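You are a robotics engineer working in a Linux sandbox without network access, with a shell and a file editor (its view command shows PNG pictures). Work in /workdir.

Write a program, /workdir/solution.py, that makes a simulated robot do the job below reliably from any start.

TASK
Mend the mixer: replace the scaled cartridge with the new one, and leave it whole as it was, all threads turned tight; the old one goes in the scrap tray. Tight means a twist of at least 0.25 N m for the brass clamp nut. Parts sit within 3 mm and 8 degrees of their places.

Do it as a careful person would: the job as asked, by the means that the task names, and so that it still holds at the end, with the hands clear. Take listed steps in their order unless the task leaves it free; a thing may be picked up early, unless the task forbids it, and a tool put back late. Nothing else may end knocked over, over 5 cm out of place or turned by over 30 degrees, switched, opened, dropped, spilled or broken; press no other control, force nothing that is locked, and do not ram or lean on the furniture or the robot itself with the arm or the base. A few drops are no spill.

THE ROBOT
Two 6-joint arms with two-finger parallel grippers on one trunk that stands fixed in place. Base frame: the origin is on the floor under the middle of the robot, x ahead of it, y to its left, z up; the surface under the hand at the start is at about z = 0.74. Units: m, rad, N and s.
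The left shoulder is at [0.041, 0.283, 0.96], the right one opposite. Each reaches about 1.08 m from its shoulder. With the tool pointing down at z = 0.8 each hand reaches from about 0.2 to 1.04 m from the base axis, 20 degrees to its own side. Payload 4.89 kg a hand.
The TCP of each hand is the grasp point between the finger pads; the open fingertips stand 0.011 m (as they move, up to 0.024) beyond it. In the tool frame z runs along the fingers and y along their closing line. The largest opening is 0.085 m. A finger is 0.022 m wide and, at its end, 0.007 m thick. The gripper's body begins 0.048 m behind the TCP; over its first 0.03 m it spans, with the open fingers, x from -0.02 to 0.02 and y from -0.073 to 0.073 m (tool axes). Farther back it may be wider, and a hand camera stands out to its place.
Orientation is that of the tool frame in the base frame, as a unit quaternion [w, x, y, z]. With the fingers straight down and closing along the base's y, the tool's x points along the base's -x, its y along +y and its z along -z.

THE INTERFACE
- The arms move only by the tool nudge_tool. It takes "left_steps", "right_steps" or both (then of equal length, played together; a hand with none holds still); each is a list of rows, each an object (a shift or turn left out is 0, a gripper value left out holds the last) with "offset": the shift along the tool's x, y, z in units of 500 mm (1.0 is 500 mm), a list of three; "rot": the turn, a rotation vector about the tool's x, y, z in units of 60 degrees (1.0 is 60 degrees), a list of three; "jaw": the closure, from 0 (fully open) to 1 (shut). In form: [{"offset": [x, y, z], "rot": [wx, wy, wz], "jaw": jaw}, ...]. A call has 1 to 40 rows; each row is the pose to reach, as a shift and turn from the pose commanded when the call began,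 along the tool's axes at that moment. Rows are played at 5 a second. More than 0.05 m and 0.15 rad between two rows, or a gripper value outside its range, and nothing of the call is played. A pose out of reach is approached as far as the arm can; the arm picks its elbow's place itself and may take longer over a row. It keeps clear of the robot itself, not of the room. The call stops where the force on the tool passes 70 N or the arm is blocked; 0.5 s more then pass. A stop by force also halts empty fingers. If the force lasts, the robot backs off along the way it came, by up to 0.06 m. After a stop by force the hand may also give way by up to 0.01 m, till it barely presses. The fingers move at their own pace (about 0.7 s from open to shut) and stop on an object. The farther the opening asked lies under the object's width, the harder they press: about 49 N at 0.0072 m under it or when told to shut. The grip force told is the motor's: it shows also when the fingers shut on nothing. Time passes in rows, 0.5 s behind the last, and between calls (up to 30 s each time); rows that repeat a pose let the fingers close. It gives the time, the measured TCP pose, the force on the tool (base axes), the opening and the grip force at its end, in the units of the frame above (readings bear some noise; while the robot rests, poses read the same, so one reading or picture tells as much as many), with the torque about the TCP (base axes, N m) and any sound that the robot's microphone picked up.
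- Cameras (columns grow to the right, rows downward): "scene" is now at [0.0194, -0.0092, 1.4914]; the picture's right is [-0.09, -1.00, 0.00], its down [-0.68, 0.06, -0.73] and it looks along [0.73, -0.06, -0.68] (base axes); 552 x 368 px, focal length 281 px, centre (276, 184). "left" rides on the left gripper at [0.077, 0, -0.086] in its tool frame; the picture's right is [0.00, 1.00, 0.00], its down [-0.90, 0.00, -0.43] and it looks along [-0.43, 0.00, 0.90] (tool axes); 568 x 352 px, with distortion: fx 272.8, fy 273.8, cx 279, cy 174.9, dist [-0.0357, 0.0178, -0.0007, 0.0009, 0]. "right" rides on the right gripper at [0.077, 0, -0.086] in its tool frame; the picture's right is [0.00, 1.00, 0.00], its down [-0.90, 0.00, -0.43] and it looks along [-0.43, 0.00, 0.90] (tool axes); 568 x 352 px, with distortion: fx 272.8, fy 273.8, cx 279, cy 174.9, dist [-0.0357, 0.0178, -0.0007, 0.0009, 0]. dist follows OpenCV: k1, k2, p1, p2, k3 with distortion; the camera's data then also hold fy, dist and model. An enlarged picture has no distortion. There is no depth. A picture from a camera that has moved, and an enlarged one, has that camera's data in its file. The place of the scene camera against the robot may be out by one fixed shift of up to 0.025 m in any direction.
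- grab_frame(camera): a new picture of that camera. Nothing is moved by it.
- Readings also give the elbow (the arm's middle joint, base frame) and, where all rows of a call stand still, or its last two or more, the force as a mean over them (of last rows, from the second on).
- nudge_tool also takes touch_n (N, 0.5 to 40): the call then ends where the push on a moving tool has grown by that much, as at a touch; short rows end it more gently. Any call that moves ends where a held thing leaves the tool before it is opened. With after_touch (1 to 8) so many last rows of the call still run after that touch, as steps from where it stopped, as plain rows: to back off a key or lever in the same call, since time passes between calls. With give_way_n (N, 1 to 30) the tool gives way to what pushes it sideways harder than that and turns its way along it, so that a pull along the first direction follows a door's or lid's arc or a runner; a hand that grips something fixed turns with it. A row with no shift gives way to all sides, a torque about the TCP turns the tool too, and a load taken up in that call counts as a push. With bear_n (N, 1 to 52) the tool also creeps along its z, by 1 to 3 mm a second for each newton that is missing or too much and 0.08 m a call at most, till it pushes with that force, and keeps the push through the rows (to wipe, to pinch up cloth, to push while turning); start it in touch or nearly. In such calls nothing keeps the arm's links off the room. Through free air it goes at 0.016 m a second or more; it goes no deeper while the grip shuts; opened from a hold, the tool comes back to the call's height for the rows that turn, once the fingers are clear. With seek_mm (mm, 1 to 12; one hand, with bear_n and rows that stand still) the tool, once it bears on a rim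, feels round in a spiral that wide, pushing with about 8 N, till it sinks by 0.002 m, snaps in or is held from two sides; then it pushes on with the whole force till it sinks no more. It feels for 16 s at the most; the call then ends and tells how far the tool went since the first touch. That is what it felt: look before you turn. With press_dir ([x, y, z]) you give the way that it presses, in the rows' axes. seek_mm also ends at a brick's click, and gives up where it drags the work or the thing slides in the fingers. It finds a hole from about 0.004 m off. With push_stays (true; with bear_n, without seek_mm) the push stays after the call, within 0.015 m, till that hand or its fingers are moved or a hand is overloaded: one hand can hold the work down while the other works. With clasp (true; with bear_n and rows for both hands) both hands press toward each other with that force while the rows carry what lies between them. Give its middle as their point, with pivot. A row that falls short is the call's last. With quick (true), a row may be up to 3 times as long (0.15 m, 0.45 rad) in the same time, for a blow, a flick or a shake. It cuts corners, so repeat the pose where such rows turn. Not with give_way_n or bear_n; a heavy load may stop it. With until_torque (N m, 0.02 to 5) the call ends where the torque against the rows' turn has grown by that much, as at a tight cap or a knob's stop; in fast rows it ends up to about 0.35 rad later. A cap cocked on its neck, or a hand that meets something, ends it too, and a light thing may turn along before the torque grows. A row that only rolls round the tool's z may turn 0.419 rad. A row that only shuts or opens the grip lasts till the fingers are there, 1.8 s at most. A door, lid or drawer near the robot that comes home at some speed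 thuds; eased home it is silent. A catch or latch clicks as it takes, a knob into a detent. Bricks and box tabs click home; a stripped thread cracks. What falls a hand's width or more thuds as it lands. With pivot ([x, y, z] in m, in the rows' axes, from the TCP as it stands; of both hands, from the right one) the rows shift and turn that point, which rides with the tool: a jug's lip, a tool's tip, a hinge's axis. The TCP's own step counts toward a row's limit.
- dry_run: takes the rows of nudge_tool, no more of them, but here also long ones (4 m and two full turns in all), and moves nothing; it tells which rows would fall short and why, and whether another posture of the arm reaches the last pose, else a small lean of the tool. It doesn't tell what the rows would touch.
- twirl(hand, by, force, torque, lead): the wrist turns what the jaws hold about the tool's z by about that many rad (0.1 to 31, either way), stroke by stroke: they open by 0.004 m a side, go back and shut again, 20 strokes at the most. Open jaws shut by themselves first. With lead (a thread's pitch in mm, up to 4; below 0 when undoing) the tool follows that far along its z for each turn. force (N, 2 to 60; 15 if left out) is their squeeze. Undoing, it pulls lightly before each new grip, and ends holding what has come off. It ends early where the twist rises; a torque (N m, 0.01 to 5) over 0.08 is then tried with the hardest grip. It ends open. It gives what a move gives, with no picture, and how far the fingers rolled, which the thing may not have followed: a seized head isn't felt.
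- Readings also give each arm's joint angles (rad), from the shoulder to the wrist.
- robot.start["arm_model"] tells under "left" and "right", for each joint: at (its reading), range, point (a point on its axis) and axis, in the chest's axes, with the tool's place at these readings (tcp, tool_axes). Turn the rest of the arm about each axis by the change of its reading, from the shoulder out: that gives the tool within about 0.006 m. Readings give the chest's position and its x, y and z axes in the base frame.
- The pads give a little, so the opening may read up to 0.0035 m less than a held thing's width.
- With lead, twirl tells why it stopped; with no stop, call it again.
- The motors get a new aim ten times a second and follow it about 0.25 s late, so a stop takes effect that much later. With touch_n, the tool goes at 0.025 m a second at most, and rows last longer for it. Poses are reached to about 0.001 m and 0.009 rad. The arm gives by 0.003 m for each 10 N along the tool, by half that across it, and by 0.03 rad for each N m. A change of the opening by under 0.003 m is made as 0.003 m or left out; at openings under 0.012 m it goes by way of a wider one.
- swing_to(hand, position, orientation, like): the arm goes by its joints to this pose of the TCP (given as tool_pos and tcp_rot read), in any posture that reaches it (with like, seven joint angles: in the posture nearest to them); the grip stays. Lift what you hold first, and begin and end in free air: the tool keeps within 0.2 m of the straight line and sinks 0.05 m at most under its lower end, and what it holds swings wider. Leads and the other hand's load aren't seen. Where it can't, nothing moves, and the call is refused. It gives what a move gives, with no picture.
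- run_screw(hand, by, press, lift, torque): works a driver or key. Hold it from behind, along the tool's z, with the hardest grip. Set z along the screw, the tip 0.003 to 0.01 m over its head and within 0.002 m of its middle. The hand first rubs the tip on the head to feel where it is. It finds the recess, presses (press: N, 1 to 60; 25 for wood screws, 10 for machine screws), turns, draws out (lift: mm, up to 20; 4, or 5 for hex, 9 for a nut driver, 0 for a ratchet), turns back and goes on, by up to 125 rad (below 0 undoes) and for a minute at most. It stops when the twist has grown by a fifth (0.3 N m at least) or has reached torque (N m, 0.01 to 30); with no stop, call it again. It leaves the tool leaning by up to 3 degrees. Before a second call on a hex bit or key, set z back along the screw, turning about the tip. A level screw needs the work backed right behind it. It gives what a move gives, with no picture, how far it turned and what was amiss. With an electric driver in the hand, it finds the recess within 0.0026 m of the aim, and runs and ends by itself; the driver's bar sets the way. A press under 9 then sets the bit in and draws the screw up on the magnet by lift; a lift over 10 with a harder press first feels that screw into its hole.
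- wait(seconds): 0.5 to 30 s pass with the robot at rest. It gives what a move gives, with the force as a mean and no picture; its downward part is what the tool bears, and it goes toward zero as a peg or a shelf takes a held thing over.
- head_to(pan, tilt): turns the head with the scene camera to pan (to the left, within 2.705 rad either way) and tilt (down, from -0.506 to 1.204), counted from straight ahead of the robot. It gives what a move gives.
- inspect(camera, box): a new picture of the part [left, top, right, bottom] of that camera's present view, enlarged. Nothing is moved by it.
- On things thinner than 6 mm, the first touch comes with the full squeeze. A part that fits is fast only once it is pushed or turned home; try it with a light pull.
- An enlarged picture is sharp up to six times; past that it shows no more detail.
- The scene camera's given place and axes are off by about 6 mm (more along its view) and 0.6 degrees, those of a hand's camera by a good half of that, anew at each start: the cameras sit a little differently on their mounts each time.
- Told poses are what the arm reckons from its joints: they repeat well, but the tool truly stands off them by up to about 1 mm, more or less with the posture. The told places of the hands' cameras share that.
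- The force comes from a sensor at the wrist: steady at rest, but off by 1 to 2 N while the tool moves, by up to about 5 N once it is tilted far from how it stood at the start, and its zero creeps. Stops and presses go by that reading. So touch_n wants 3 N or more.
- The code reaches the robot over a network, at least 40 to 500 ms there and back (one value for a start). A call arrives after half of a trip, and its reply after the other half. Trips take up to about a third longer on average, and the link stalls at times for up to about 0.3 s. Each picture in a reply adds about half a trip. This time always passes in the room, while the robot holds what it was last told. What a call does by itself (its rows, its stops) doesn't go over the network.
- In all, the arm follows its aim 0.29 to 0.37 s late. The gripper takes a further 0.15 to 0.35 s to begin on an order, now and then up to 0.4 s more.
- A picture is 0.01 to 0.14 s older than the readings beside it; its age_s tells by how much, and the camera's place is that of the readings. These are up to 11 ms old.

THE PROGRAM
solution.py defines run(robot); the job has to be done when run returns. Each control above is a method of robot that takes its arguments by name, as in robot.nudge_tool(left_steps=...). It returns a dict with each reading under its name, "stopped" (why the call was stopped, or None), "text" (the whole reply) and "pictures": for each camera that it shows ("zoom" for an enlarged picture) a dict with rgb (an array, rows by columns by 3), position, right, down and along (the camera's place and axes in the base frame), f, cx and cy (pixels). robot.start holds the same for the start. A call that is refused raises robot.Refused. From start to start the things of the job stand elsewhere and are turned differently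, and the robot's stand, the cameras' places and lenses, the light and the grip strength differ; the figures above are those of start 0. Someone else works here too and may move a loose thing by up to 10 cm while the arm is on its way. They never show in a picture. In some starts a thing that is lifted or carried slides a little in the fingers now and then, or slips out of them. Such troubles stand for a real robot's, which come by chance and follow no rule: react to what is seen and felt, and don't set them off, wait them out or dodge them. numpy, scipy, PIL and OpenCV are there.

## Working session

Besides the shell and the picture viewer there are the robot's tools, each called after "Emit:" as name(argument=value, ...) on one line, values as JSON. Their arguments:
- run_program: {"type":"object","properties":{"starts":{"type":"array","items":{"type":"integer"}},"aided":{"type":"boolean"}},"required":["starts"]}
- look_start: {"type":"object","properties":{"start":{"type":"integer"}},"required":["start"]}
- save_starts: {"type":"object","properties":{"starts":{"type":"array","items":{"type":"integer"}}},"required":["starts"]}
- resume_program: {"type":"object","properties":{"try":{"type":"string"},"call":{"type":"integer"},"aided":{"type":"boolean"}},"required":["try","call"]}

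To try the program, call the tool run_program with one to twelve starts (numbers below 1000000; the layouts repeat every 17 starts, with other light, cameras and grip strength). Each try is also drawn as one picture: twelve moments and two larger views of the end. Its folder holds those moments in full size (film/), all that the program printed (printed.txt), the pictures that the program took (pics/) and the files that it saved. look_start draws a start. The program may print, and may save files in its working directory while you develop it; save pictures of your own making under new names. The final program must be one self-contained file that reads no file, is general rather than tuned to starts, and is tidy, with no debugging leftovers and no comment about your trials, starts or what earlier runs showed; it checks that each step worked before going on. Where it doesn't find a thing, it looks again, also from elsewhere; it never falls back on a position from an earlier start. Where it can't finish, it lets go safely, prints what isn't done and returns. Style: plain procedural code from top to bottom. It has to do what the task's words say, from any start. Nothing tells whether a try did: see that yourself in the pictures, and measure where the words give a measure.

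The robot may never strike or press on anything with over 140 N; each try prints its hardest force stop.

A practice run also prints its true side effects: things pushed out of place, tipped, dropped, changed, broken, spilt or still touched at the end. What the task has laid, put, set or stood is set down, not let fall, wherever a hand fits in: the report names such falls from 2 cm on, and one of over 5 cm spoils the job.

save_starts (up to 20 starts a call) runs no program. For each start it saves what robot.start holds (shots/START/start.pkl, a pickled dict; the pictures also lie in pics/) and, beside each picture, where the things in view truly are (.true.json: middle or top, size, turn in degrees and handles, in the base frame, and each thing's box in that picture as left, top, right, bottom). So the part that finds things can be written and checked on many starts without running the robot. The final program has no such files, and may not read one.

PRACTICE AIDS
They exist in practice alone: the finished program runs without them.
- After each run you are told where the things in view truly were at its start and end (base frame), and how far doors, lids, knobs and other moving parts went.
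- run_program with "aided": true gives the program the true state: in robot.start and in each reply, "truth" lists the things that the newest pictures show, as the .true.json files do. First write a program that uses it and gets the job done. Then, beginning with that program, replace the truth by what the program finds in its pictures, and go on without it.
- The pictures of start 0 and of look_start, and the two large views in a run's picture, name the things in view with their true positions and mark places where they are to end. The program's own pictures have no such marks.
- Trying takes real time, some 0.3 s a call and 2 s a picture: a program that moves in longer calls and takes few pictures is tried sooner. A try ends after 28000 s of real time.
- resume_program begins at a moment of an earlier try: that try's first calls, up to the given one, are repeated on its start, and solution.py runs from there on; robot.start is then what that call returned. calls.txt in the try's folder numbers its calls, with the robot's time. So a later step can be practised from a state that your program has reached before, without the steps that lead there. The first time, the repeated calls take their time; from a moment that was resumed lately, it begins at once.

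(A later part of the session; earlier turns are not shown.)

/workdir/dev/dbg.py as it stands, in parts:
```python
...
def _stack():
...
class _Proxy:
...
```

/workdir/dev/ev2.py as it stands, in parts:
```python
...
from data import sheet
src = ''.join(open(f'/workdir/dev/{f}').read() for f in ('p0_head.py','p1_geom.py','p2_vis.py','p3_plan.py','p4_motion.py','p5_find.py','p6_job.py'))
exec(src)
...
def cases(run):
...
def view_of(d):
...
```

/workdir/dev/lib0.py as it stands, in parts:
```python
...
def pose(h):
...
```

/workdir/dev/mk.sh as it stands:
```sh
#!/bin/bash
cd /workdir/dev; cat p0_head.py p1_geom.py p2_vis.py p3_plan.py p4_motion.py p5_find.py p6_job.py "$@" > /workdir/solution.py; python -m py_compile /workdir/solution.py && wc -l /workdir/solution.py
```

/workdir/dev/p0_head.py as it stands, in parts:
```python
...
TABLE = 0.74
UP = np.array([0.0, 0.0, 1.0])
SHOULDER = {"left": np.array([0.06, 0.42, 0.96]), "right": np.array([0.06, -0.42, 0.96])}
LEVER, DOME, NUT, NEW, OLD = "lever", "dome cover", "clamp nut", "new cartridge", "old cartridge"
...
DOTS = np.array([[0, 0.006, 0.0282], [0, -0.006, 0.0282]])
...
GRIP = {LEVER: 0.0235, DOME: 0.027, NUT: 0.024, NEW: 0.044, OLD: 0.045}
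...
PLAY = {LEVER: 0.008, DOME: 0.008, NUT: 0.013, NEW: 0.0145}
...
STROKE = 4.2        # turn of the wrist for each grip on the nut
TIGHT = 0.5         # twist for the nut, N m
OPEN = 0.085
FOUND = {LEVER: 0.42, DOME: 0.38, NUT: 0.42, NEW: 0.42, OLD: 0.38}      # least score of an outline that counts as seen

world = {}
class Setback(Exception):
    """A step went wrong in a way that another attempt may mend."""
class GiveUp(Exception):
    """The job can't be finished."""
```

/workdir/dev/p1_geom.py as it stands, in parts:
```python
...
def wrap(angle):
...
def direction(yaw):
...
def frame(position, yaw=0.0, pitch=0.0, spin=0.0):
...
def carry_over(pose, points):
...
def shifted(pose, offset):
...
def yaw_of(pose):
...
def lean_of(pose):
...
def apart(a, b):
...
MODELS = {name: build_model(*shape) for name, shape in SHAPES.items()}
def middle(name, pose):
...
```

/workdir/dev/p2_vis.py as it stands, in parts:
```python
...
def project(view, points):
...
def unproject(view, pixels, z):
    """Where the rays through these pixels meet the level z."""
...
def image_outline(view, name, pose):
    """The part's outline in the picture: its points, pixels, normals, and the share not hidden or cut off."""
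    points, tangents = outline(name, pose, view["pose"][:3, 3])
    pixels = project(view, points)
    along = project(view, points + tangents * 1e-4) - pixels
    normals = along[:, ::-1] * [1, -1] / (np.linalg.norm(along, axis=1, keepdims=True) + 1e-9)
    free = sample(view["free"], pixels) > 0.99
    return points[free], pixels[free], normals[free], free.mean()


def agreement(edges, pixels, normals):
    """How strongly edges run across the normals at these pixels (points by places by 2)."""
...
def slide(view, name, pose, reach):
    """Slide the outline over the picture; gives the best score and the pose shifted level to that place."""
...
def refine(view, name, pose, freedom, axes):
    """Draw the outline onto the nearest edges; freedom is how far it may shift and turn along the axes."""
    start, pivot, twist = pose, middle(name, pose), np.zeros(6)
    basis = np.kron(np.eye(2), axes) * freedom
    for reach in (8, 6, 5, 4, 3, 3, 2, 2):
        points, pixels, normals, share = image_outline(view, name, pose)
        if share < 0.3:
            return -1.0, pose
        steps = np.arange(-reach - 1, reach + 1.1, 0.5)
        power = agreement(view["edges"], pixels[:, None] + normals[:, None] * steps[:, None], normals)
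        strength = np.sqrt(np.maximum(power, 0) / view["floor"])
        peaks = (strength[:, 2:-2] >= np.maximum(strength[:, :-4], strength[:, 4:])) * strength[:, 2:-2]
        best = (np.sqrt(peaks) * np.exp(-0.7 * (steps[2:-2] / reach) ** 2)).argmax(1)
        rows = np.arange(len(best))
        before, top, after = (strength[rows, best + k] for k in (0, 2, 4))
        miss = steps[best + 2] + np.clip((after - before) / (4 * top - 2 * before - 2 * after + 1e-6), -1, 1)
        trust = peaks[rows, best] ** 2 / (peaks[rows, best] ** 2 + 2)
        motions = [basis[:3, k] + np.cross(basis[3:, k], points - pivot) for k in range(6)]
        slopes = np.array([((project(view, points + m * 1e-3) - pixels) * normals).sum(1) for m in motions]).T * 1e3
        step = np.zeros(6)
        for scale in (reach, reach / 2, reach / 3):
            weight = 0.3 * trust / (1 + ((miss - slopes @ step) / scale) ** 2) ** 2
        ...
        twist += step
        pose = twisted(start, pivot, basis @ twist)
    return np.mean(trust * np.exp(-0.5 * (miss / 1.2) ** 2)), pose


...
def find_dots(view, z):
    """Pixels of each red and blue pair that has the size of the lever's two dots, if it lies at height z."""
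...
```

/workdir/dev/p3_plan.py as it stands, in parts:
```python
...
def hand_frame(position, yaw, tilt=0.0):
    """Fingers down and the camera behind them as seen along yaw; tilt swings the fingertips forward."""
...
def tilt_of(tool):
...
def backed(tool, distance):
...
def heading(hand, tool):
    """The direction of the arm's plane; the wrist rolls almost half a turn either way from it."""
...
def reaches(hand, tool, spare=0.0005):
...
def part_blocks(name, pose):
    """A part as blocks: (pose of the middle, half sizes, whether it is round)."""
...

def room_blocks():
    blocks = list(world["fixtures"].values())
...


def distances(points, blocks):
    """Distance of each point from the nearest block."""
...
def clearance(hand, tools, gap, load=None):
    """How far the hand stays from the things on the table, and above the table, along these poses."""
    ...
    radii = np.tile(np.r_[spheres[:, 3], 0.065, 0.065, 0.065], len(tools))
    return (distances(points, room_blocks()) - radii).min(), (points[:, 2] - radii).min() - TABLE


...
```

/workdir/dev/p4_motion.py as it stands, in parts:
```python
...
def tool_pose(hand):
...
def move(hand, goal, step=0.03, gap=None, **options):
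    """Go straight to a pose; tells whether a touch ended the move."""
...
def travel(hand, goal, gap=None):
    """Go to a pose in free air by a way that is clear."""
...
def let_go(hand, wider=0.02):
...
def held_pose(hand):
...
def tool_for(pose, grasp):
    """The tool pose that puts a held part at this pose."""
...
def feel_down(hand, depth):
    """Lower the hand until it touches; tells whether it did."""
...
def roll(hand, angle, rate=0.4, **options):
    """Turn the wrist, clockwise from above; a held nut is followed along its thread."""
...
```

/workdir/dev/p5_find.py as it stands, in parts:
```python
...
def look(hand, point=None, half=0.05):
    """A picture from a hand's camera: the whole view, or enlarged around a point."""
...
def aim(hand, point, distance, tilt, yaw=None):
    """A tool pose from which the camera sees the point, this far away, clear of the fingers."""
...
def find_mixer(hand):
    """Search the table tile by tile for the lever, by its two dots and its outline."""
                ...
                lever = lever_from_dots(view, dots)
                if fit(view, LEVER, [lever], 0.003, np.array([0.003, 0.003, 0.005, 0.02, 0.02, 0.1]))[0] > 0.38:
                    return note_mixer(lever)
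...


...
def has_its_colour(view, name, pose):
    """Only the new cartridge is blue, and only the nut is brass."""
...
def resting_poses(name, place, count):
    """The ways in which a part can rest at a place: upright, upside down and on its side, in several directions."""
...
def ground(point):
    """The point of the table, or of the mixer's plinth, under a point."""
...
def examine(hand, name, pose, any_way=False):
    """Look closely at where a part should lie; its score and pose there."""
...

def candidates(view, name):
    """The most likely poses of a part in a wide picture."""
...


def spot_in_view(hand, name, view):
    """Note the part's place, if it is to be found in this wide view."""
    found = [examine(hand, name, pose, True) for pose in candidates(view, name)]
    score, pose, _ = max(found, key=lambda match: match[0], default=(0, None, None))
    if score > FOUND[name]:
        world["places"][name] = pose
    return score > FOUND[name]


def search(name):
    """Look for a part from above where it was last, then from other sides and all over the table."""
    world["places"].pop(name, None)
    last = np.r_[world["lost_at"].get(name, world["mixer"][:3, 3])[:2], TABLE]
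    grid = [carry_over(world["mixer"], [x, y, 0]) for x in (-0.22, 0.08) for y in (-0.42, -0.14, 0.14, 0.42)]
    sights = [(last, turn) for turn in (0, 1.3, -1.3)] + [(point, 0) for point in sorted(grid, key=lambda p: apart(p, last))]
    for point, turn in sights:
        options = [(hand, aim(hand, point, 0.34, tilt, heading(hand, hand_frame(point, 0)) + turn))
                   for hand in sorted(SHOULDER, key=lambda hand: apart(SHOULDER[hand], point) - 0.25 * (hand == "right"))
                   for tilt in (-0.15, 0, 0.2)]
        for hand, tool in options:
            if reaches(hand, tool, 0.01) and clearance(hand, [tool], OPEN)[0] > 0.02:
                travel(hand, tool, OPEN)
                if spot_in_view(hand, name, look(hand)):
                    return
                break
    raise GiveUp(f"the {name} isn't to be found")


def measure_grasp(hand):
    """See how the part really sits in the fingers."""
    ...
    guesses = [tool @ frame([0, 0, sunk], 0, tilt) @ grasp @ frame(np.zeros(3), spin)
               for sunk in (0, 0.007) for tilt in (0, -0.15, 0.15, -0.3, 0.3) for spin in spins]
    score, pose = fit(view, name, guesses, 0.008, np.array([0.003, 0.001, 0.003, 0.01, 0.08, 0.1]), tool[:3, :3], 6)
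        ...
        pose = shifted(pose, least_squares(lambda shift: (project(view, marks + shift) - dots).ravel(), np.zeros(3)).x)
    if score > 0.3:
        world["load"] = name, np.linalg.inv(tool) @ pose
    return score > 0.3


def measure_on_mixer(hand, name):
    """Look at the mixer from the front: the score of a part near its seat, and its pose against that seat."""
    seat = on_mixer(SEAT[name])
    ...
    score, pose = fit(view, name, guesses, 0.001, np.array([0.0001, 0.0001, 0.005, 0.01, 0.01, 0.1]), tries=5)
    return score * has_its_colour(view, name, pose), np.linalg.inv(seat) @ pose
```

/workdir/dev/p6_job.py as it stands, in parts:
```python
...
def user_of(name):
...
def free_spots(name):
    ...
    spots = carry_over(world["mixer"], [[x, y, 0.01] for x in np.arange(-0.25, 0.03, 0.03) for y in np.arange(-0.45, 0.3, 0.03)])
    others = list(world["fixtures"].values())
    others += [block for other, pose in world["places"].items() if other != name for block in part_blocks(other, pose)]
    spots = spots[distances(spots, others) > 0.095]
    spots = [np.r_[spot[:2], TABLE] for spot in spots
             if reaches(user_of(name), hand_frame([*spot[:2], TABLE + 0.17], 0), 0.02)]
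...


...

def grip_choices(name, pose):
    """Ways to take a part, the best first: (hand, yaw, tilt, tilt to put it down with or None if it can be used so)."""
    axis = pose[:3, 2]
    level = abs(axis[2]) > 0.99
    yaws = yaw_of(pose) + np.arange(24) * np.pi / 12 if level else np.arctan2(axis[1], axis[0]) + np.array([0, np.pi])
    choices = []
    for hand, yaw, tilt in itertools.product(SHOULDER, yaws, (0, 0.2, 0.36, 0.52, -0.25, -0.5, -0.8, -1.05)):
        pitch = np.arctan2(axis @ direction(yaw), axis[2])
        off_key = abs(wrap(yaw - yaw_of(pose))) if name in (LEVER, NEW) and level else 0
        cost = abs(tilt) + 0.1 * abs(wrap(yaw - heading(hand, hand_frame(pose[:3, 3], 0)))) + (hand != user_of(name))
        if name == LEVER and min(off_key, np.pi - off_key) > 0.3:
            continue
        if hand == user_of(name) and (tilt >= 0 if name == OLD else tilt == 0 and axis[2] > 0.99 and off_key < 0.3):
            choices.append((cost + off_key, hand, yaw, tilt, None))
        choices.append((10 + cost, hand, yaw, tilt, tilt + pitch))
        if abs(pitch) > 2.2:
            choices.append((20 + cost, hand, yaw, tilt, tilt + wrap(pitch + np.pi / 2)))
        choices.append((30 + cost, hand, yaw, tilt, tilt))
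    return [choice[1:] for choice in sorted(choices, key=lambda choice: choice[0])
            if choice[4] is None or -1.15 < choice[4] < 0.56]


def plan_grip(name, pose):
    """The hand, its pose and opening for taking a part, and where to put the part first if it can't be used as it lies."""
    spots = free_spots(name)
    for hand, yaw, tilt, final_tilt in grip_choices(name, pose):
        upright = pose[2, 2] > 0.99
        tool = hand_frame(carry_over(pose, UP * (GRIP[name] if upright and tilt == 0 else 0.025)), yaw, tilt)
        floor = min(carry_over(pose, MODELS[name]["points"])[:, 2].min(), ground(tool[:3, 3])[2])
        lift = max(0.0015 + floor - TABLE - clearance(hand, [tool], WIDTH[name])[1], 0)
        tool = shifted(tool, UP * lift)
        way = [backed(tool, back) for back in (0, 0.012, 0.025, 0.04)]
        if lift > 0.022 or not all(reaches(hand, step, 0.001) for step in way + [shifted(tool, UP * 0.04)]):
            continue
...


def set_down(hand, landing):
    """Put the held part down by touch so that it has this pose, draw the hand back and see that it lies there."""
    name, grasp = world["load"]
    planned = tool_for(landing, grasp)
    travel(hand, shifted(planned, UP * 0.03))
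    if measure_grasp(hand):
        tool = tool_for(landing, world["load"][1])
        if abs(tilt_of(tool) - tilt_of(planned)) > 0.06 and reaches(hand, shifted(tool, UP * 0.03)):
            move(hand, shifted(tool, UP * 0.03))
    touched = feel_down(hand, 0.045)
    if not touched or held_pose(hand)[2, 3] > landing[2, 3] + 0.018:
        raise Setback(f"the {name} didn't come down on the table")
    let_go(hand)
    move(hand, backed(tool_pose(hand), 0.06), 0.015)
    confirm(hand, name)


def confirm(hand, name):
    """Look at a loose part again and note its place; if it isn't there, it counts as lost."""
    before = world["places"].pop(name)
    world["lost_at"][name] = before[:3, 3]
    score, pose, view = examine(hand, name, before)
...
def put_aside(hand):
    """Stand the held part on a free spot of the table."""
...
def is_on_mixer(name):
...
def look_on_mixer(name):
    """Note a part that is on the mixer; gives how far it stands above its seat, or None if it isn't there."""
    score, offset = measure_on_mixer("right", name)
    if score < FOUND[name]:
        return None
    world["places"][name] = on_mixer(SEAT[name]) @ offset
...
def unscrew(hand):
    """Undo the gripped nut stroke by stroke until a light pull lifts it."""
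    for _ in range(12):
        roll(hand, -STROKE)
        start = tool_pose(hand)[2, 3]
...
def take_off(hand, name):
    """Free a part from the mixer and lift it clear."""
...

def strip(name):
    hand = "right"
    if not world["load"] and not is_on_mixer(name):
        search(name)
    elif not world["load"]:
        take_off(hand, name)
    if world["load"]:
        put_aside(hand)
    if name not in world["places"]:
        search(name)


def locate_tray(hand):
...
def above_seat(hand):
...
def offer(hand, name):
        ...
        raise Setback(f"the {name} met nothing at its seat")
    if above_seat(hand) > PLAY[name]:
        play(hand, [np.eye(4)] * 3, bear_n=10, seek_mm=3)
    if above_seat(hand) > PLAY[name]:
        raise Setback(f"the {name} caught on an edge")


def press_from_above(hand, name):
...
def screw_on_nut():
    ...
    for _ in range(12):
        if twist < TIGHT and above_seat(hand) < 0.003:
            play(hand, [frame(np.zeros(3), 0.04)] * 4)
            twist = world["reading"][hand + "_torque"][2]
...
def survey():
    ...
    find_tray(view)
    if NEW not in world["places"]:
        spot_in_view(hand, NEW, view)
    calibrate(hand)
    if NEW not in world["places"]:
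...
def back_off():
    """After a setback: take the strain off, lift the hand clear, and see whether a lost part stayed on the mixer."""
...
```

```bash
cd /workdir; for s in 9 12 15 8; do grep -E "pull_off|measure_grasp<set_down.*(lever|dome)" runs/019_start$s/printed.txt | head -7 | cut -c1-175; echo; done; grep -h "OFFER lever" -A8 runs/019_start{9,5}/printed.txt | cut -c1-150
```

```text
#40 [44] nudge<pull_off<take_off r [0.7496 0.0101 0.887 ] y0.2 t0.0 F[-0.6, -0.3, -5.5] Tz0.0 w0.046  
#41 [45] nudge<pull_off<take_off r [0.7496 0.0101 0.887 ] y0.2 t0.0 F[-0.8, -0.1, -14.2] Tz0.0 w0.046  
#42 [46] nudge<pull_off<take_off r [0.7496 0.0101 0.887 ] y0.2 t-0.1 F[-1.7, 0.1, -23.7] Tz-0.01 w0.046  
#43 [48] nudge<pull_off<take_off r [0.7503 0.0102 0.9028] y0.2 t0.2 F[-4.7, 0.3, -2.0] Tz-0.01 w0.046  heard: pop
     fit#18 measure_grasp<set_down<put_aside<strip lever s=0.60 p=[ 0.6816 -0.2591  0.7698] yaw=2.8 lean=0.7 TRUE [0.648, -0.26, 0.789] z0=0.77 yaw=2 tilt=0
#58 [75] nudge<pull_off<take_off r [0.75   0.01   0.8475] y-0.1 t0.2 F[-0.2, 0.8, -7.9] Tz0.0 w0.0584  
#59 [77] nudge<pull_off<take_off r [0.75   0.01   0.8475] y-0.1 t0.2 F[-0.5, 0.6, -16.8] Tz0.0 w0.0584  

#40 [43] nudge<pull_off<take_off r [0.7499 0.0098 0.8863] y-0.2 t0.0 F[0.0, 0.2, -8.3] Tz0.0 w0.046  
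#41 [44] nudge<pull_off<take_off r [0.7499 0.0098 0.8863] y-0.2 t0.0 F[-0.6, 0.0, -17.4] Tz0.0 w0.046  
#42 [46] nudge<pull_off<take_off r [0.75   0.0098 0.8952] y-0.2 t0.1 F[0.6, -0.3, -1.6] Tz0.02 w0.046  heard: pop
     fit#18 measure_grasp<set_down<put_aside<strip lever s=0.66 p=[ 0.621  -0.1403  0.7688] yaw=14.0 lean=0.8 TRUE [0.589, -0.149, 0.788] z0=0.769 yaw=15 tilt=0
#58 [73] nudge<pull_off<take_off r [0.7503 0.0099 0.8466] y0.1 t-0.3 F[1.1, -0.4, -8.2] Tz0.01 w0.0584  
#59 [74] nudge<pull_off<take_off r [0.7503 0.01   0.853 ] y0.2 t-0.3 F[0.5, -0.8, -0.7] Tz0.01 w0.0584  heard: pop
     fit#20 measure_grasp<set_down<put_aside<strip dome cover s=0.47 p=[ 0.7688 -0.2902  0.7689] yaw=-0.9 lean=0.4 TRUE [0.769, -0.29, 0.79] z0=0.769 yaw=0 tilt=0

#46 [63] nudge<pull_off<take_off r [ 0.6498 -0.0898  0.8851] y-0.3 t-0.3 F[0.0, 0.3, -7.8] Tz0.0 w0.0461  
#47 [64] nudge<pull_off<take_off r [ 0.6499 -0.0898  0.8851] y-0.2 t-0.5 F[-0.7, 0.6, -17.3] Tz0.01 w0.0461  
#48 [66] nudge<pull_off<take_off r [ 0.6502 -0.0901  0.8942] y-0.3 t-0.2 F[-0.4, 0.0, -0.4] Tz0.0 w0.0461  heard: pop
#70 [100] nudge<pull_off<take_off r [ 0.6494 -0.0897  0.8462] y-0.1 t0.2 F[-0.4, 0.4, -8.1] Tz-0.07 w0.0583  
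#71 [102] nudge<pull_off<take_off r [ 0.6502 -0.0894  0.8525] y-0.0 t0.2 F[-0.4, -0.1, -0.4] Tz0.0 w0.0583  heard: pop
     fit#22 measure_grasp<set_down<put_aside<strip dome cover s=0.28 p=[ 0.586  -0.2687  0.767 ] yaw=1.9 lean=0.6 TRUE [0.576, -0.269, 0.761] z0=0.74 yaw=23 tilt=0
     fit#23 measure_grasp<set_down<put_aside<strip dome cover s=0.28 p=[ 0.5843 -0.2688  0.7704] yaw=3.1 lean=10.0 TRUE [0.575, -0.269, 0.761] z0=0.74 yaw=22 tilt=0

#36 [45] nudge<pull_off<take_off r [ 0.7994 -0.0898  0.8862] y-0.3 t0.0 F[-0.8, 0.0, -8.2] Tz0.01 w0.0458  
#37 [46] nudge<pull_off<take_off r [ 0.7994 -0.0898  0.8862] y-0.3 t0.0 F[-1.0, 0.5, -17.1] Tz-0.01 w0.0458  
#38 [48] nudge<pull_off<take_off r [ 0.7999 -0.0894  0.8987] y-0.3 t0.2 F[-6.3, -0.7, -0.4] Tz-0.01 w0.0458  heard: pop
     fit#12 measure_grasp<set_down<put_aside<strip lever s=0.57 p=[ 0.6699 -0.209   0.7699] yaw=6.6 lean=0.3 TRUE [0.637, -0.214, 0.79] z0=0.771 yaw=8 tilt=0
#53 [75] nudge<pull_off<take_off r [ 0.7994 -0.0897  0.8466] y-0.5 t-0.2 F[-0.4, -0.2, -5.0] Tz0.01 w0.0584  
#54 [77] nudge<pull_off<take_off r [ 0.7997 -0.0895  0.8522] y-0.5 t-0.2 F[-0.3, 0.0, -0.3] Tz0.02 w0.0584  heard: pop
     fit#14 measure_grasp<set_down<put_aside<strip dome cover s=0.44 p=[ 0.819  -0.3897  0.7703] yaw=-7.6 lean=0.6 TRUE [0.819, -0.39, 0.792] z0=0.771 yaw=-7 tilt=1

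     OFFER lever above=1.4 grasp=[ 0.7649 -0.0259 23.2113] tilt=-0.6 spin=0.7
#278 [484] nudge<push_down<push_on r [0.7516 0.0099 0.8877] y-0.6 t-0.3 F[0.2, 0.3, 4.9] Tz-0.02 w0.046  
#279 [485] nudge<push_down<push_on r [0.7515 0.01   0.8877] y-0.6 t-0.2 F[0.8, 0.0, 8.2] Tz-0.01 w0.046  
#280 [486] nudge<push_down<push_on r [0.7516 0.0102 0.8876] y-0.6 t-0.1 F[0.3, -0.5, 14.0] Tz-0.01 w0.046  
#281 [488] nudge<push_down<push_on r [0.7517 0.0102 0.8876] y-0.6 t-0.1 F[-1.1, -1.2, 19.4] Tz-0.01 w0.046  
#282 [489] nudge<push_down<push_on r [0.7515 0.0102 0.8877] y-0.6 t-0.2 F[1.1, 0.3, 7.0] Tz-0.01 w0.046  
#283 [491] nudge<push_down<push_on r [0.7516 0.0103 0.8879] y-0.5 t-0.5 F[0.5, 0.3, 0.3] Tz-0.02 w0.046  
#284 [492] let_go<push_on r [0.7515 0.0104 0.8866] y-0.5 t-0.6 F[0.5, 0.3, 0.0] Tz-0.01 w0.0656  
#285 [494] move<push_on r [0.7495 0.0096 0.9306] y-0.6 t0.0 F[0.5, 0.7, -0.6] Tz-0.01 w0.0656  
--
     OFFER lever above=1.4 grasp=[ 0.3456  0.1364 23.9663] tilt=-1.6 spin=0.2
#256 [466] nudge<push_down<push_on r [ 0.7019 -0.0409  0.8888] y-0.2 t-1.1 F[-0.3, -0.3, 6.0] Tz0.01 w0.046  
#257 [468] nudge<push_down<push_on r [ 0.7019 -0.0409  0.8887] y-0.2 t-1.1 F[-2.0, -0.8, 10.3] Tz0.02 w0.046  
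#258 [469] nudge<push_down<push_on r [ 0.7018 -0.0408  0.8885] y-0.3 t-0.9 F[-1.1, -1.3, 15.7] Tz0.01 w0.046  
#259 [471] nudge<push_down<push_on r [ 0.702  -0.0408  0.8885] y-0.3 t-1.0 F[-4.5, -2.4, 22.2] Tz0.01 w0.046  
#260 [472] nudge<push_down<push_on r [ 0.7016 -0.0408  0.8886] y-0.3 t-1.1 F[0.9, -0.3, 6.8] Tz0.01 w0.046  
#261 [474] nudge<push_down<push_on r [ 0.7016 -0.0408  0.8887] y-0.3 t-1.3 F[0.2, -0.3, 2.9] Tz0.01 w0.046  
#262 [476] let_go<push_on r [ 0.7018 -0.0409  0.8877] y-0.3 t-1.3 F[0.3, 0.0, 0.3] Tz0.0 w0.0657  
#263 [477] move<push_on r [ 0.7007 -0.0413  0.9303] y-0.3 t-0.2 F[0.4, 0.2, 0.0] Tz-0.01 w0.0657  
```

```bash
cd /workdir/dev && cat > ed.py <<'E'
def sub(f,a,b):
    s=open(f).read(); assert s.count(a)==1,(f,a,s.count(a)); open(f,'w').write(s.replace(a,b))
def func(f,name,new):
    import re
    s=open(f).read(); m=re.search(r'^def '+name+r'\(.*?(?=^\S|\Z)', s.replace('\ndef '+name+'(', '\ndef '+name+'(',1), re.S|re.M)
    i=s.index('def '+name+'(') if s.startswith('def '+name+'(') else s.index('\ndef '+name+'(')+1
    m=re.search(r'\n\n\n(?=\S)', s[i:]); j=i+m.start()+1 if m else len(s)
    open(f,'w').write(s[:i]+new.strip('\n')+'\n'+s[j:] if new.strip() else s[:i]+s[j+2:])
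E
python - <<'E'
from ed import *
sub('p2_vis.py','''    pixels = project(view, points)
    along = project''','''    cell = 0.002 * view["f"] / np.linalg.norm(pose[:3, 3] - view["pose"][:3, 3])
    spaced = np.unique(np.round(project(view, points) / cell) @ [1, 4096], return_index=True)[1]
    points, tangents = points[spaced], tangents[spaced]
    pixels = project(view, points)
    along = project''')
sub('p2_vis.py','''    return np.mean(trust * np.exp(-0.5 * (miss / 1.2) ** 2)), pose''','''    return np.mean(trust * np.exp(-0.5 * (miss / 1.2) ** 2)) * min(share / 0.6, 1), pose''')
E
cat > t_sc2.py <<'E'
from ev2 import *
import collections
S=collections.defaultdict(list)
for run in sorted(os.path.basename(p) for a in sys.argv[1:] for p in glob.glob('/workdir/runs/'+a)):
    for d in cases(run):
        if not d['fits']: continue
        name,s0,T=d['fits'][-1]
        if name not in d['T']: ok=False
        else:
            o=d['T'][name][1]; P=carry_over(T,MODELS[name]['points']); c=(P.min(0)+P.max(0))/2
            ok=np.linalg.norm(c-o['centre'])<0.012
        v=view_of(d)
        tag='<'.join(d['tag'].split('<')[:2])
        fr=np.array([0.003, 0.001, 0.003, 0.01, 0.08, 0.1]) if 'grasp' in tag else np.array([0.0001, 0.0001, 0.005, 0.01, 0.01, 0.1]) if 'on_mixer' in tag else np.array([0.01, 0.01, 0.003, 0.06, 0.06, 0.3]) if len(d['fits'])==1 else np.array([0.01, 0.01, 0.0003, 0.0006, 0.0006, 0.3])
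        s,T2=refine(v,name,T,fr,d['tool'][:3,:3] if 'grasp' in tag else np.eye(3))
        _,px,nr,share=image_outline(v,name,T2)
        r=agreement(v['ridges'],px[:,None]+nr[:,None]*np.array([-1,0,1.])[:,None],nr).max(1).mean()*min(share/0.6,1) if len(px) else 0
        S[(tag,name,bool(ok))].append((s,r,np.linalg.norm(middle(name,T2)-middle(name,T))*1e3))
for k in sorted(S):
    a=np.array(S[k]); print(k,len(a),'s',np.percentile(a[:,0],[0,50,100]),'r',np.percentile(a[:,1],[0,50,100]),'moved',np.percentile(a[:,2],[50,100]))
E
python t_sc2.py '019*' '017*'
```

```text
('examine<confirm', 'clamp nut', True) 28 s [0.6  0.7  0.76] r [0.81 0.91 0.94] moved [0.09 0.16]
('examine<confirm', 'dome cover', True) 26 s [0.45 0.57 0.63] r [0.67 0.76 0.84] moved [0.08 0.27]
('examine<confirm', 'lever', True) 23 s [0.54 0.61 0.66] r [0.7  0.77 0.83] moved [0.04 0.08]
('examine<confirm', 'new cartridge', False) 1 s [0.05 0.05 0.05] r [0.08 0.08 0.08] moved [0.72 0.72]
('examine<confirm', 'new cartridge', True) 38 s [0.52 0.65 0.77] r [0.7  0.81 0.91] moved [0.05 1.02]
('examine<confirm', 'old cartridge', True) 13 s [0.42 0.5  0.65] r [0.58 0.64 0.78] moved [0.11 0.3 ]
('examine<spot_in_view', 'dome cover', False) 9 s [-1.    0.39  0.49] r [0.09 0.44 0.59] moved [0.67 3.89]
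('examine<spot_in_view', 'lever', False) 4 s [-1.    0.26  0.29] r [0.02 0.33 0.37] moved [0.4  0.78]
('examine<spot_in_view', 'lever', True) 2 s [0.42 0.49 0.57] r [0.63 0.7  0.76] moved [0.76 0.95]
('examine<spot_in_view', 'new cartridge', False) 1 s [0.21 0.21 0.21] r [0.34 0.34 0.34] moved [0.53 0.53]
('examine<spot_in_view', 'new cartridge', True) 16 s [0.42 0.61 0.75] r [0.59 0.8  0.89] moved [0.05 0.24]
('find_mixer<survey', 'lever', True) 14 s [0.48 0.54 0.7 ] r [0.62 0.69 0.8 ] moved [0.9  3.06]
('measure_grasp<offer', 'clamp nut', True) 16 s [0.68 0.75 0.82] r [0.83 0.89 0.92] moved [0.14 0.43]
('measure_grasp<offer', 'dome cover', True) 13 s [0.47 0.54 0.58] r [0.62 0.69 0.75] moved [0.09 0.33]
('measure_grasp<offer', 'lever', True) 12 s [0.47 0.61 0.66] r [0.59 0.73 0.8 ] moved [0.1  0.47]
('measure_grasp<offer', 'new cartridge', True) 15 s [0.61 0.68 0.73] r [0.74 0.8  0.84] moved [0.3  0.89]
('measure_grasp<set_down', 'clamp nut', True) 14 s [0.69 0.74 0.82] r [0.85 0.89 0.92] moved [0.09 0.36]
('measure_grasp<set_down', 'dome cover', False) 16 s [0.26 0.28 0.31] r [0.29 0.33 0.35] moved [0.2  1.55]
('measure_grasp<set_down', 'dome cover', True) 13 s [0.45 0.5  0.54] r [0.58 0.66 0.75] moved [0.08 0.15]
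('measure_grasp<set_down', 'lever', True) 13 s [0.55 0.61 0.67] r [0.67 0.74 0.76] moved [0.19 0.96]
('measure_grasp<set_down', 'new cartridge', True) 3 s [0.47 0.53 0.76] r [0.57 0.65 0.87] moved [0.25 0.44]
('measure_grasp<set_down', 'old cartridge', True) 13 s [0.4  0.52 0.61] r [0.56 0.69 0.74] moved [0.77 2.83]
('measure_on_mixer<look_on_mixer', 'clamp nut', True) 15 s [0.41 0.51 0.63] r [0.65 0.73 0.75] moved [0.06 0.08]
('measure_on_mixer<look_on_mixer', 'dome cover', True) 17 s [0.31 0.39 0.48] r [0.44 0.52 0.66] moved [0.05 0.17]
('measure_on_mixer<look_on_mixer', 'lever', True) 20 s [0.54 0.62 0.68] r [0.73 0.78 0.82] moved [0.03 0.1 ]
('measure_on_mixer<look_on_mixer', 'new cartridge', True) 15 s [0.49 0.56 0.59] r [0.67 0.76 0.83] moved [0.02 0.07]
```

```bash
cd /workdir/dev && python - <<'E'
from ed import *
sub('p0_head.py','''FOUND = {LEVER: 0.42, DOME: 0.38, NUT: 0.42, NEW: 0.42, OLD: 0.38}      # least score of an outline that counts as seen
''','''SEEN = 0.36         # least score of an outline that counts as seen
''')
sub('p5_find.py','0.02, 0.02, 0.1]))[0] > 0.38:','0.02, 0.02, 0.1]))[0] > SEEN:')
func('p5_find.py','candidates','''
def hide_known_things(view):
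    """Blank out the things whose places are known, so that their edges mislead no search."""
    blocks = [block for key, block in world["fixtures"].items() if key not in ("plinth", "tabs")]
    for pose, half, is_round in blocks + other_parts(None):
        ring = [direction(angle) * half[0] for angle in np.arange(12) * np.pi / 6] if is_round else \\
            [[x, y, 0] for x in (-half[0], half[0]) for y in (-half[1], half[1])]
        corners = carry_over(pose, np.r_[ring + UP * half[2], ring - UP * half[2]])
        cv2.fillConvexPoly(view["free"], cv2.convexHull(project(view, corners).astype(np.int32)), 0)
    view["free"] = cv2.erode(view["free"], np.ones((5, 5)))


def candidates(view, name):
    """The most likely poses of a part in a wide picture."""
    hide_known_things(view)
    if name == NEW:
        hints = view["blue"] > 0.4
    elif name == NUT:
        hints = (view["blue"] < -0.8) & (view["red"] < 0.6)
    else:
        hints = np.linalg.norm(view["ridges"], axis=2) > 0.75
    points = unproject(view, np.argwhere(hints & (view["free"] > 0))[:, ::-1], TABLE + 0.02)
    cells, counts = np.unique(np.round(points[:, :2] / 0.035), axis=0, return_counts=True)
    found = []
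    for place in np.c_[cells * 0.035, np.zeros(len(cells))][counts > 12]:
        if apart(place, view["pose"][:3, 3]) < 0.5:
            score, pose = max((slide(view, name, guess, 0.02) for guess in resting_poses(name, ground(place), 12)),
                              key=lambda match: match[0])
            if score > 0.15 and has_its_colour(view, name, pose):
                found.append((score, pose))
    best = []
    for _, pose in sorted(found, key=lambda match: -match[0]):
        if all(apart(middle(name, pose), middle(name, other)) > 0.03 for other in best):
            best.append(pose)
    return best[:4]
''')
func('p5_find.py','spot_in_view','''
def spot_in_view(hand, name, view):
    """The poses at which a part seems to lie in a wide view, the likeliest first."""
    found = [examine(hand, name, pose, True)[:2] for pose in candidates(view, name)]
    return [pose for score, pose in sorted(found, key=lambda match: -match[0]) if score > SEEN]


def overlook(point, distance, turns):
    """Bring a camera over a point, turned by the first of these angles that works; gives its hand, or None."""
    hands = sorted(SHOULDER, key=lambda hand: apart(SHOULDER[hand], point) - 0.25 * (hand == "right"))
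    for turn, hand, tilt in itertools.product(turns, hands, (-0.15, 0, 0.2)):
        tool = aim(hand, point, distance, tilt, heading(hand, hand_frame(point, 0)) + turn)
        if reaches(hand, tool, 0.01) and clearance(hand, [tool], OPEN)[0] > 0.02:
            travel(hand, tool, OPEN)
            return hand
    return None
''')
func('p5_find.py','search','''
def search(name):
    """Look for a part where it was last, then from other sides and all over the table; a second view checks each find."""
    world["places"].pop(name, None)
    last = np.r_[world["lost_at"].get(name, world["mixer"][:3, 3])[:2], TABLE]
    grid = [carry_over(world["mixer"], [x, y, 0]) for x in (-0.25, 0.05) for y in (-0.45, -0.15, 0.15, 0.45)]
    grid.sort(key=lambda point: apart(point, last))
    sights = [(last, turn) for turn in (0, 1.3, -1.3)] + [(point, turn) for turn in (0, 1.3) for point in grid]
    for point, turn in sights:
        hand = overlook(point, 0.34, [turn])
        for pose in spot_in_view(hand, name, look(hand)) if hand else ():
            hand = overlook(middle(name, pose), 0.23, (turn + 1, turn - 1, turn))
            score, seen, _ = examine(hand, name, pose, True) if hand else (0, None, None)
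            if score > SEEN and seen[:3, 2] @ pose[:3, 2] > 0.9 and apart(middle(name, seen), middle(name, pose)) < 0.012:
                world["places"][name] = seen
                return
    raise GiveUp(f"the {name} isn't to be found")
''')
sub('p5_find.py','''for sunk in (0, 0.007) for tilt''','''for sunk in np.arange(5) * 0.007 for tilt''')
sub('p5_find.py','''    if score > 0.3:
        world["load"] = name, np.linalg.inv(tool) @ pose
    return score > 0.3''','''    if score > SEEN:
        world["load"] = name, np.linalg.inv(tool) @ pose
    return score > SEEN''')
sub('p5_find.py','''the score of a part near its seat, and its pose against that seat."""''','''a part's pose against its seat, or None if it isn't near that."""''')
sub('p5_find.py','''    return score * has_its_colour(view, name, pose), np.linalg.inv(seat) @ pose''','''    marked = find_dots(view, pose[2, 3] + DOTS[0, 2]) if name == LEVER else has_its_colour(view, name, pose)
    return np.linalg.inv(seat) @ pose if marked and score > 0.65 * SEEN else None''')
sub('p6_job.py','''    score, offset = measure_on_mixer("right", name)
    if score < FOUND[name]:
''','''    offset = measure_on_mixer("right", name)
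    if offset is None:
''')
sub('p6_job.py','''    if score > FOUND[name]:
        world["places"][name] = pose
        return view''','''    if score > SEEN:
        world["places"][name] = pose
        return view''')
sub('p6_job.py','''    if NEW not in world["places"]:
        spot_in_view(hand, NEW, view)
''','''    for pose in spot_in_view(hand, NEW, view)[:1]:
        world["places"][NEW] = pose
''')
sub('p6_job.py','''    hand = "right"
    find_mixer(hand)
''','''    hand = "right"
    world["places"].pop(NEW, None)
    find_mixer(hand)
''')
func('p3_plan.py','room_blocks','''
def other_parts(name):
    return [block for other, pose in world["places"].items() if other != name for block in part_blocks(other, pose)]
''')
sub('p3_plan.py','distances(points, room_blocks())','distances(points, [*world["fixtures"].values(), *other_parts(None)])')
sub('p6_job.py','''    others = list(world["fixtures"].values())
    others += [block for other, pose in world["places"].items() if other != name for block in part_blocks(other, pose)]
    spots = spots[distances(spots, others) > 0.095]
''','''    spots = spots[distances(spots, [*world["fixtures"].values(), *other_parts(name)]) > 0.095]
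''')
func('p6_job.py','grip_choices','''
def grip_choices(name, pose):
    """Ways to take a part, the best first: (hand, yaw, tilt, tilt to put it down with or None if it can be used so).

    A part that is upside down is first laid on its side.  The lever is turned about its handle's
    line, and is let go while it still leans, to sink onto its underside by itself.
    """
    axis = pose[:3, 2]
    level, fallen = abs(axis[2]) > 0.98, axis[2] < 0.7
    yaws = yaw_of(pose) + np.arange(24) * np.pi / 12 if level else np.arctan2(axis[1], axis[0]) + np.array([0, np.pi])
    choices = []
    for hand, yaw, tilt in itertools.product(SHOULDER, yaws, (0, 0.2, 0.36, 0.52, -0.25, -0.5, -0.8, -1.05)):
        pitch = np.arctan2(axis @ direction(yaw), axis[2])
        off_key = abs(wrap(yaw - yaw_of(pose))) if name in (LEVER, NEW) and level else 0
        cost = abs(tilt) + 0.1 * abs(wrap(yaw - heading(hand, hand_frame(pose[:3, 3], 0)))) + (hand != user_of(name))
        if name == LEVER and level and abs(np.sin(off_key + fallen * np.pi / 2)) > (0.1 if fallen else 0.3):
            continue
        if hand == user_of(name) and (tilt >= 0 if name == OLD else tilt == 0 and axis[2] > 0.99 and off_key < 0.3):
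            choices.append((cost + off_key, hand, yaw, tilt, None))
        choices.append((10 + cost, hand, yaw, tilt, tilt + pitch * (0.55 if name == LEVER and fallen else 1)))
        if abs(pitch) > 2.2:
            choices[-1] = (20 + cost, hand, yaw, tilt, tilt + wrap(pitch + np.pi / 2))
        choices.append((30 + cost, hand, yaw, tilt, tilt))
    return [choice[1:] for choice in sorted(choices, key=lambda choice: choice[0])
            if choice[4] is None or -1.15 < choice[4] < 0.56]


def grip_point(name, pose, tilt):
    """Where the TCP goes; a fallen lever is taken with the fingertips, past its handle."""
    if name == LEVER and pose[2, 2] < 0.7:
        return carry_over(pose, UP * -0.01) if pose[2, 2] < -0.7 else carry_over(pose, UP * 0.002) + UP * 0.014
    return carry_over(pose, UP * (GRIP[name] if pose[2, 2] > 0.99 and tilt == 0 else 0.025))
''')
sub('p6_job.py','''        upright = pose[2, 2] > 0.99
        tool = hand_frame(carry_over(pose, UP * (GRIP[name] if upright and tilt == 0 else 0.025)), yaw, tilt)
''','''        tool = hand_frame(grip_point(name, pose, tilt), yaw, tilt)
''')
func('p6_job.py','set_down','''
def set_down(hand, landing):
    """Put the held part down by touch so that it has this pose, draw the hand back and see that it lies there."""
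    name, grasp = world["load"]
    planned = tool_for(landing, grasp)
    travel(hand, shifted(planned, UP * 0.035))
    seen = measure_grasp(hand)
    tool = shifted(tool_for(landing, world["load"][1]), UP * 0.03)
    if abs(tilt_of(tool) - tilt_of(planned)) > 0.06 and reaches(hand, tool) and clearance(hand, [tool], OPEN)[1] > 0.025:
        move(hand, tool)
    if not feel_down(hand, 0.055):
        raise Setback(f"the {name} didn't come down on the table")
    lowest = carry_over(held_pose(hand), MODELS[name]["points"])[:, 2].min()
    if seen and lowest > TABLE + 0.014:
        world["fixtures"]["something in the way"] = frame(np.r_[landing[:2, 3], TABLE]), [0.04, 0, lowest - TABLE], True
        raise Setback(f"something is in the way under the {name}")
    let_go(hand)
    move(hand, backed(tool_pose(hand), 0.06), 0.015)
    world["fixtures"].pop("something in the way", None)
    confirm(hand, name)
''')
func('p6_job.py','strip','''
def strip(name):
    hand = "right"
    if not world["load"] and name not in world["places"]:
        search(name)
    if is_on_mixer(name):
        take_off(hand, name)
    if world["load"]:
        put_aside(hand)
    if name not in world["places"]:
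        search(name)
''')
sub('p6_job.py','''    for _ in range(12):
        if roll(hand, STROKE, 0.2''','''    for _ in range(8):
        if roll(hand, STROKE, 0.2''')
sub('p6_job.py','''        if twist < TIGHT and above_seat(hand) < 0.003:
''','''        if twist < TIGHT:
''')
sub('p6_job.py','''    if above_seat(hand) > PLAY[name]:
        raise Setback(f"the {name} caught on an edge")
''','''    if above_seat(hand) > PLAY[name]:
        if world["offers"][name] % 2 == 0:
            back_off()
            put_aside(hand)
        raise Setback(f"the {name} caught on an edge")
''')
E
cat > inj.py <<'E'

# ================= drop injection (development only)
_I = dict(rng=None, left=3, armed=None)
_nudge0 = _Proxy.nudge_tool
def _nudge(s, **k):
    if _I['rng'] is None: _I['rng'] = np.random.default_rng(int(abs(np.array(s.start['right_tool_pos']) @ [1e4, 1e6, 1e8])) + SALT)
    rng = _I['rng']; h = 'left' if 'left_steps' in k else 'right'; rows = k[h + '_steps']; tag = _stack()
    far = np.linalg.norm(rows[-1]['offset'][:2]) > 0.1 and tool_pose(h)[2, 3] > 0.85
    over = 'move<offer' in tag and 'settle' not in tag and 'feel' not in tag or 'move<take_off' in tag
    p = 0 if not world['load'] or not _I['left'] or len(k) > 1 else P_FAR.get(world['load'][0], 0) * far + P_OVER.get(world['load'][0], 0) * over
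    if rng.random() >= p: return _nudge0(s, **k)
    _I['left'] -= 1; n = int(rng.integers(max(1, len(rows) // 3), len(rows) + 1)); name = world['load'][0]
    pitch = rng.choice([0, rng.uniform(-1.2, 0.5), rng.uniform(-1.2, -0.6)]) if far else rng.uniform(-0.15, 0.15)
    rows = [dict(r) for r in rows[:n]]; m = int(abs(pitch) / 0.1) + 1
    R0 = Rotation.from_rotvec(np.array(rows[-1]['rot']) * np.pi / 3)
    for j in range(1, m + 1): rows.append(dict(offset=rows[n - 1]['offset'], rot=((R0 * Rotation.from_rotvec([0, -pitch * j / m, 0])).as_rotvec() * 3 / np.pi).tolist()))
    rows += [dict(rows[-1], jaw=0.0)] * 8
    print(f'     INJECT {name} far={far} pitch={pitch:.2f}')
    _nudge0(s, **{h + '_steps': rows[:40]})
    back = [dict(offset=[0, 0, -0.06], rot=[0, 0, 0])] * 4
    r = _nudge0(s, **{h + '_steps': back + [dict(back[0], jaw=1.0)] * 8} if far else {h + '_steps': [dict(offset=[0, 0, -0.02 * j], rot=[0, 0, 0]) for j in range(1, 3)]})
    if not far: r = dict(r, stopped='the held thing left the tool')
    return r
_Proxy.nudge_tool = _nudge
E
cat > cfg.py <<'E'
SALT = 1; P_FAR = {LEVER: 0.6, DOME: 0.3, NUT: 0.3, NEW: 0.3, OLD: 0.25}; P_OVER = {}
E
./mk.sh dbg.py inj.py cfg.py; sed -i 's/^def run/def run/' dbg.py; python t_sc2.py 017_start1 | head -3
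```

```text
1361 /workdir/solution.py
('examine<confirm', 'clamp nut', True) 4 s [0.67 0.69 0.71] r [0.92 0.92 0.93] moved [0.1  0.16]
('examine<confirm', 'dome cover', True) 2 s [0.58 0.59 0.59] r [0.81 0.81 0.81] moved [0.07 0.07]
('examine<confirm', 'lever', True) 2 s [0.6  0.63 0.65] r [0.78 0.8  0.83] moved [0.05 0.05]
```

```bash
cd /workdir/dev && cat > t_plan.py <<'E'
from ev2 import *
import time
D=cases('019_start12'); w=[d for d in D if 'set_down' in d['tag']][0]['world']
world.update(w); world['places']={}; world['load']=None
rng=np.random.default_rng(0)
for name in sys.argv[1:] or (LEVER,):
  for place in ([0.7,-0.25,TABLE],[0.55,-0.15,TABLE],[0.85,-0.35,TABLE],[0.5,0.15,TABLE]):
    for pose in resting_poses(name,np.array(place),3):
        t=time.time(); out=[]
        for k in range(5):
            world['places'][name]=pose
            try: hand,tool,gap,landing=plan_grip(name,pose)
            except GiveUp: out.append('GIVEUP'); break
            if landing is None: out.append(f'use({hand[0]})'); break
            t2=tool_for(landing,np.linalg.inv(tool)@pose)
            out.append(f"{hand[0]} g{gap*1e3:.0f} t{tilt_of(tool):.2f}>{tilt_of(t2):.2f} lean{np.degrees(lean_of(landing)):.0f}")
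            pose=landing
            if 0.2<lean_of(pose)<0.9: pose=frame([*pose[:2,3],TABLE],np.arctan2(pose[1,0],pose[0,0]))
        print(name,place[:2],' | '.join(out),f'{time.time()-t:.1f}s')
E
python t_plan.py lever 'clamp nut' | awk '{c[$0]++} {print}' | cut -c1-170
```

```text
lever [0.7, -0.25] use(r) 0.0s
lever [0.7, -0.25] r g81 t0.52>-1.05 lean90 | r g81 t0.00>-0.86 lean41 | use(r) 0.1s
lever [0.7, -0.25] r g81 t-0.50>0.36 lean40 | use(r) 0.0s
lever [0.7, -0.25] r g81 t-0.50>0.36 lean40 | use(r) 0.0s
lever [0.7, -0.25] use(r) 0.0s
lever [0.7, -0.25] r g81 t0.52>-1.05 lean90 | r g81 t0.00>-0.86 lean41 | use(r) 0.1s
lever [0.7, -0.25] r g81 t0.00>-0.86 lean40 | use(r) 0.1s
lever [0.7, -0.25] r g81 t0.00>-0.86 lean40 | use(r) 0.0s
lever [0.7, -0.25] use(r) 0.0s
lever [0.7, -0.25] r g81 t0.52>-1.05 lean90 | r g81 t0.00>-0.86 lean41 | use(r) 0.1s
lever [0.7, -0.25] r g81 t0.00>-0.86 lean40 | use(r) 0.0s
lever [0.7, -0.25] r g81 t0.00>-0.86 lean41 | use(r) 0.1s
lever [0.55, -0.15] use(r) 0.0s
lever [0.55, -0.15] r g81 t0.52>-1.05 lean90 | r g81 t0.00>-0.86 lean41 | use(r) 0.1s
lever [0.55, -0.15] r g81 t0.00>-0.86 lean41 | use(r) 0.1s
lever [0.55, -0.15] r g81 t0.00>-0.86 lean41 | use(r) 0.1s
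lever [0.55, -0.15] use(r) 0.0s
lever [0.55, -0.15] r g81 t0.52>-1.05 lean90 | r g81 t0.00>-0.86 lean41 | use(r) 0.1s
lever [0.55, -0.15] r g81 t0.00>-0.86 lean40 | use(r) 0.0s
lever [0.55, -0.15] r g81 t0.00>-0.86 lean40 | use(r) 0.1s
lever [0.55, -0.15] use(r) 0.0s
lever [0.55, -0.15] r g81 t0.52>-1.05 lean90 | r g81 t0.00>-0.86 lean41 | use(r) 0.1s
lever [0.55, -0.15] r g81 t0.00>-0.86 lean40 | use(r) 0.0s
lever [0.55, -0.15] r g81 t0.00>-0.86 lean41 | use(r) 0.0s
lever [0.85, -0.35] use(r) 0.0s
lever [0.85, -0.35] r g81 t0.52>-1.05 lean90 | r g81 t0.00>-0.86 lean41 | use(r) 0.1s
lever [0.85, -0.35] r g81 t0.00>0.00 lean90 | r g81 t-0.50>0.36 lean41 | use(r) 0.1s
lever [0.85, -0.35] r g81 t0.00>0.00 lean90 | r g81 t-0.50>0.36 lean41 | use(r) 0.1s
lever [0.85, -0.35] use(r) 0.0s
lever [0.85, -0.35] r g81 t0.52>-1.05 lean90 | r g81 t0.00>-0.86 lean41 | use(r) 0.1s
lever [0.85, -0.35] r g81 t0.00>-0.86 lean40 | use(r) 0.0s
lever [0.85, -0.35] r g81 t0.00>-0.86 lean40 | use(r) 0.1s
lever [0.85, -0.35] use(r) 0.0s
lever [0.85, -0.35] r g81 t0.52>-1.05 lean90 | r g81 t0.00>-0.86 lean41 | use(r) 0.1s
lever [0.85, -0.35] r g81 t0.00>-0.86 lean40 | use(r) 0.1s
lever [0.85, -0.35] r g81 t0.00>-0.86 lean41 | use(r) 0.1s
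lever [0.5, 0.15] use(r) 0.0s
lever [0.5, 0.15] r g81 t0.52>-1.05 lean90 | r g81 t0.00>-0.86 lean41 | use(r) 0.1s
lever [0.5, 0.15] r g81 t0.00>-0.86 lean41 | use(r) 0.1s
lever [0.5, 0.15] r g81 t0.00>-0.86 lean41 | use(r) 0.0s
lever [0.5, 0.15] use(r) 0.0s
lever [0.5, 0.15] r g81 t0.52>-1.05 lean90 | r g81 t0.00>-0.86 lean41 | use(r) 0.1s
lever [0.5, 0.15] r g81 t0.00>-0.86 lean40 | use(r) 0.0s
lever [0.5, 0.15] r g81 t0.00>-0.86 lean40 | use(r) 0.1s
lever [0.5, 0.15] use(r) 0.0s
lever [0.5, 0.15] r g81 t0.52>-1.05 lean90 | r g81 t0.00>-0.86 lean41 | use(r) 0.1s
lever [0.5, 0.15] r g81 t0.00>-0.86 lean40 | use(r) 0.1s
lever [0.5, 0.15] r g81 t0.00>-0.86 lean41 | use(r) 0.0s
clamp nut [0.7, -0.25] use(r) 0.0s
clamp nut [0.7, -0.25] r g85 t0.52>-1.05 lean90 | r g85 t0.52>-1.05 lean0 | use(r) 0.1s
clamp nut [0.7, -0.25] GIVEUP 0.1s
clamp nut [0.7, -0.25] GIVEUP 0.1s
clamp nut [0.7, -0.25] r g85 t0.52>-1.05 lean0 | use(r) 0.0s
clamp nut [0.55, -0.15] use(r) 0.0s
clamp nut [0.55, -0.15] r g85 t0.52>-1.05 lean90 | r g85 t0.52>-1.05 lean0 | use(r) 0.1s
clamp nut [0.55, -0.15] r g85 t0.52>-1.05 lean0 | use(r) 0.0s
clamp nut [0.55, -0.15] r g85 t0.52>-1.05 lean0 | use(r) 0.0s
clamp nut [0.55, -0.15] r g85 t0.52>-1.05 lean0 | use(r) 0.0s
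clamp nut [0.85, -0.35] use(r) 0.0s
clamp nut [0.85, -0.35] r g85 t0.52>-1.05 lean90 | r g85 t0.52>-1.05 lean0 | use(r) 0.1s
clamp nut [0.85, -0.35] r g85 t0.00>0.00 lean90 | l g85 t0.52>-1.05 lean0 | use(r) 0.1s
clamp nut [0.85, -0.35] r g85 t0.52>-1.05 lean0 | use(r) 0.0s
clamp nut [0.85, -0.35] r g85 t0.52>-1.05 lean0 | use(r) 0.0s
clamp nut [0.5, 0.15] use(r) 0.0s
clamp nut [0.5, 0.15] r g85 t0.52>-1.05 lean90 | r g85 t0.52>-1.05 lean0 | use(r) 0.1s
clamp nut [0.5, 0.15] r g85 t0.52>-1.05 lean0 | use(r) 0.0s
clamp nut [0.5, 0.15] r g85 t0.52>-1.05 lean0 | use(r) 0.0s
clamp nut [0.5, 0.15] r g85 t0.52>-1.05 lean0 | use(r) 0.0s
```

```bash
cd /workdir/dev && python - <<'E'
from ed import *
func('p6_job.py','grip_point','''
def grip_pose(name, pose, yaw, tilt):
    """The tool's pose on a part; a fallen lever is taken with the fingertips, past its handle."""
    if name == LEVER and pose[2, 2] < 0.7:
        return backed(hand_frame(carry_over(pose, UP * 0.0025), yaw, tilt), 0.014)
    return hand_frame(carry_over(pose, UP * (GRIP[name] if pose[2, 2] > 0.99 and tilt == 0 else 0.025)), yaw, tilt)
''')
sub('p6_job.py','hand_frame(grip_point(name, pose, tilt), yaw, tilt)','grip_pose(name, pose, yaw, tilt)')
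E
python t_plan.py lever | cut -d']' -f2 | sed 's/ [0-9.]*s$//' | sort | uniq -c; ./mk.sh dbg.py inj.py cfg.py
```

```text
      2  l g81 t-0.25>-1.11 lean41 | use(r)
     12  r g81 t0.00>-0.86 lean40 | use(r)
      8  r g81 t0.00>-0.86 lean41 | use(r)
      2  r g81 t0.00>0.00 lean90 | l g81 t0.00>-0.86 lean41 | use(r)
     12  r g81 t0.52>-1.05 lean90 | r g81 t0.00>-0.86 lean41 | use(r)
     12  use(r)
1361 /workdir/solution.py
```

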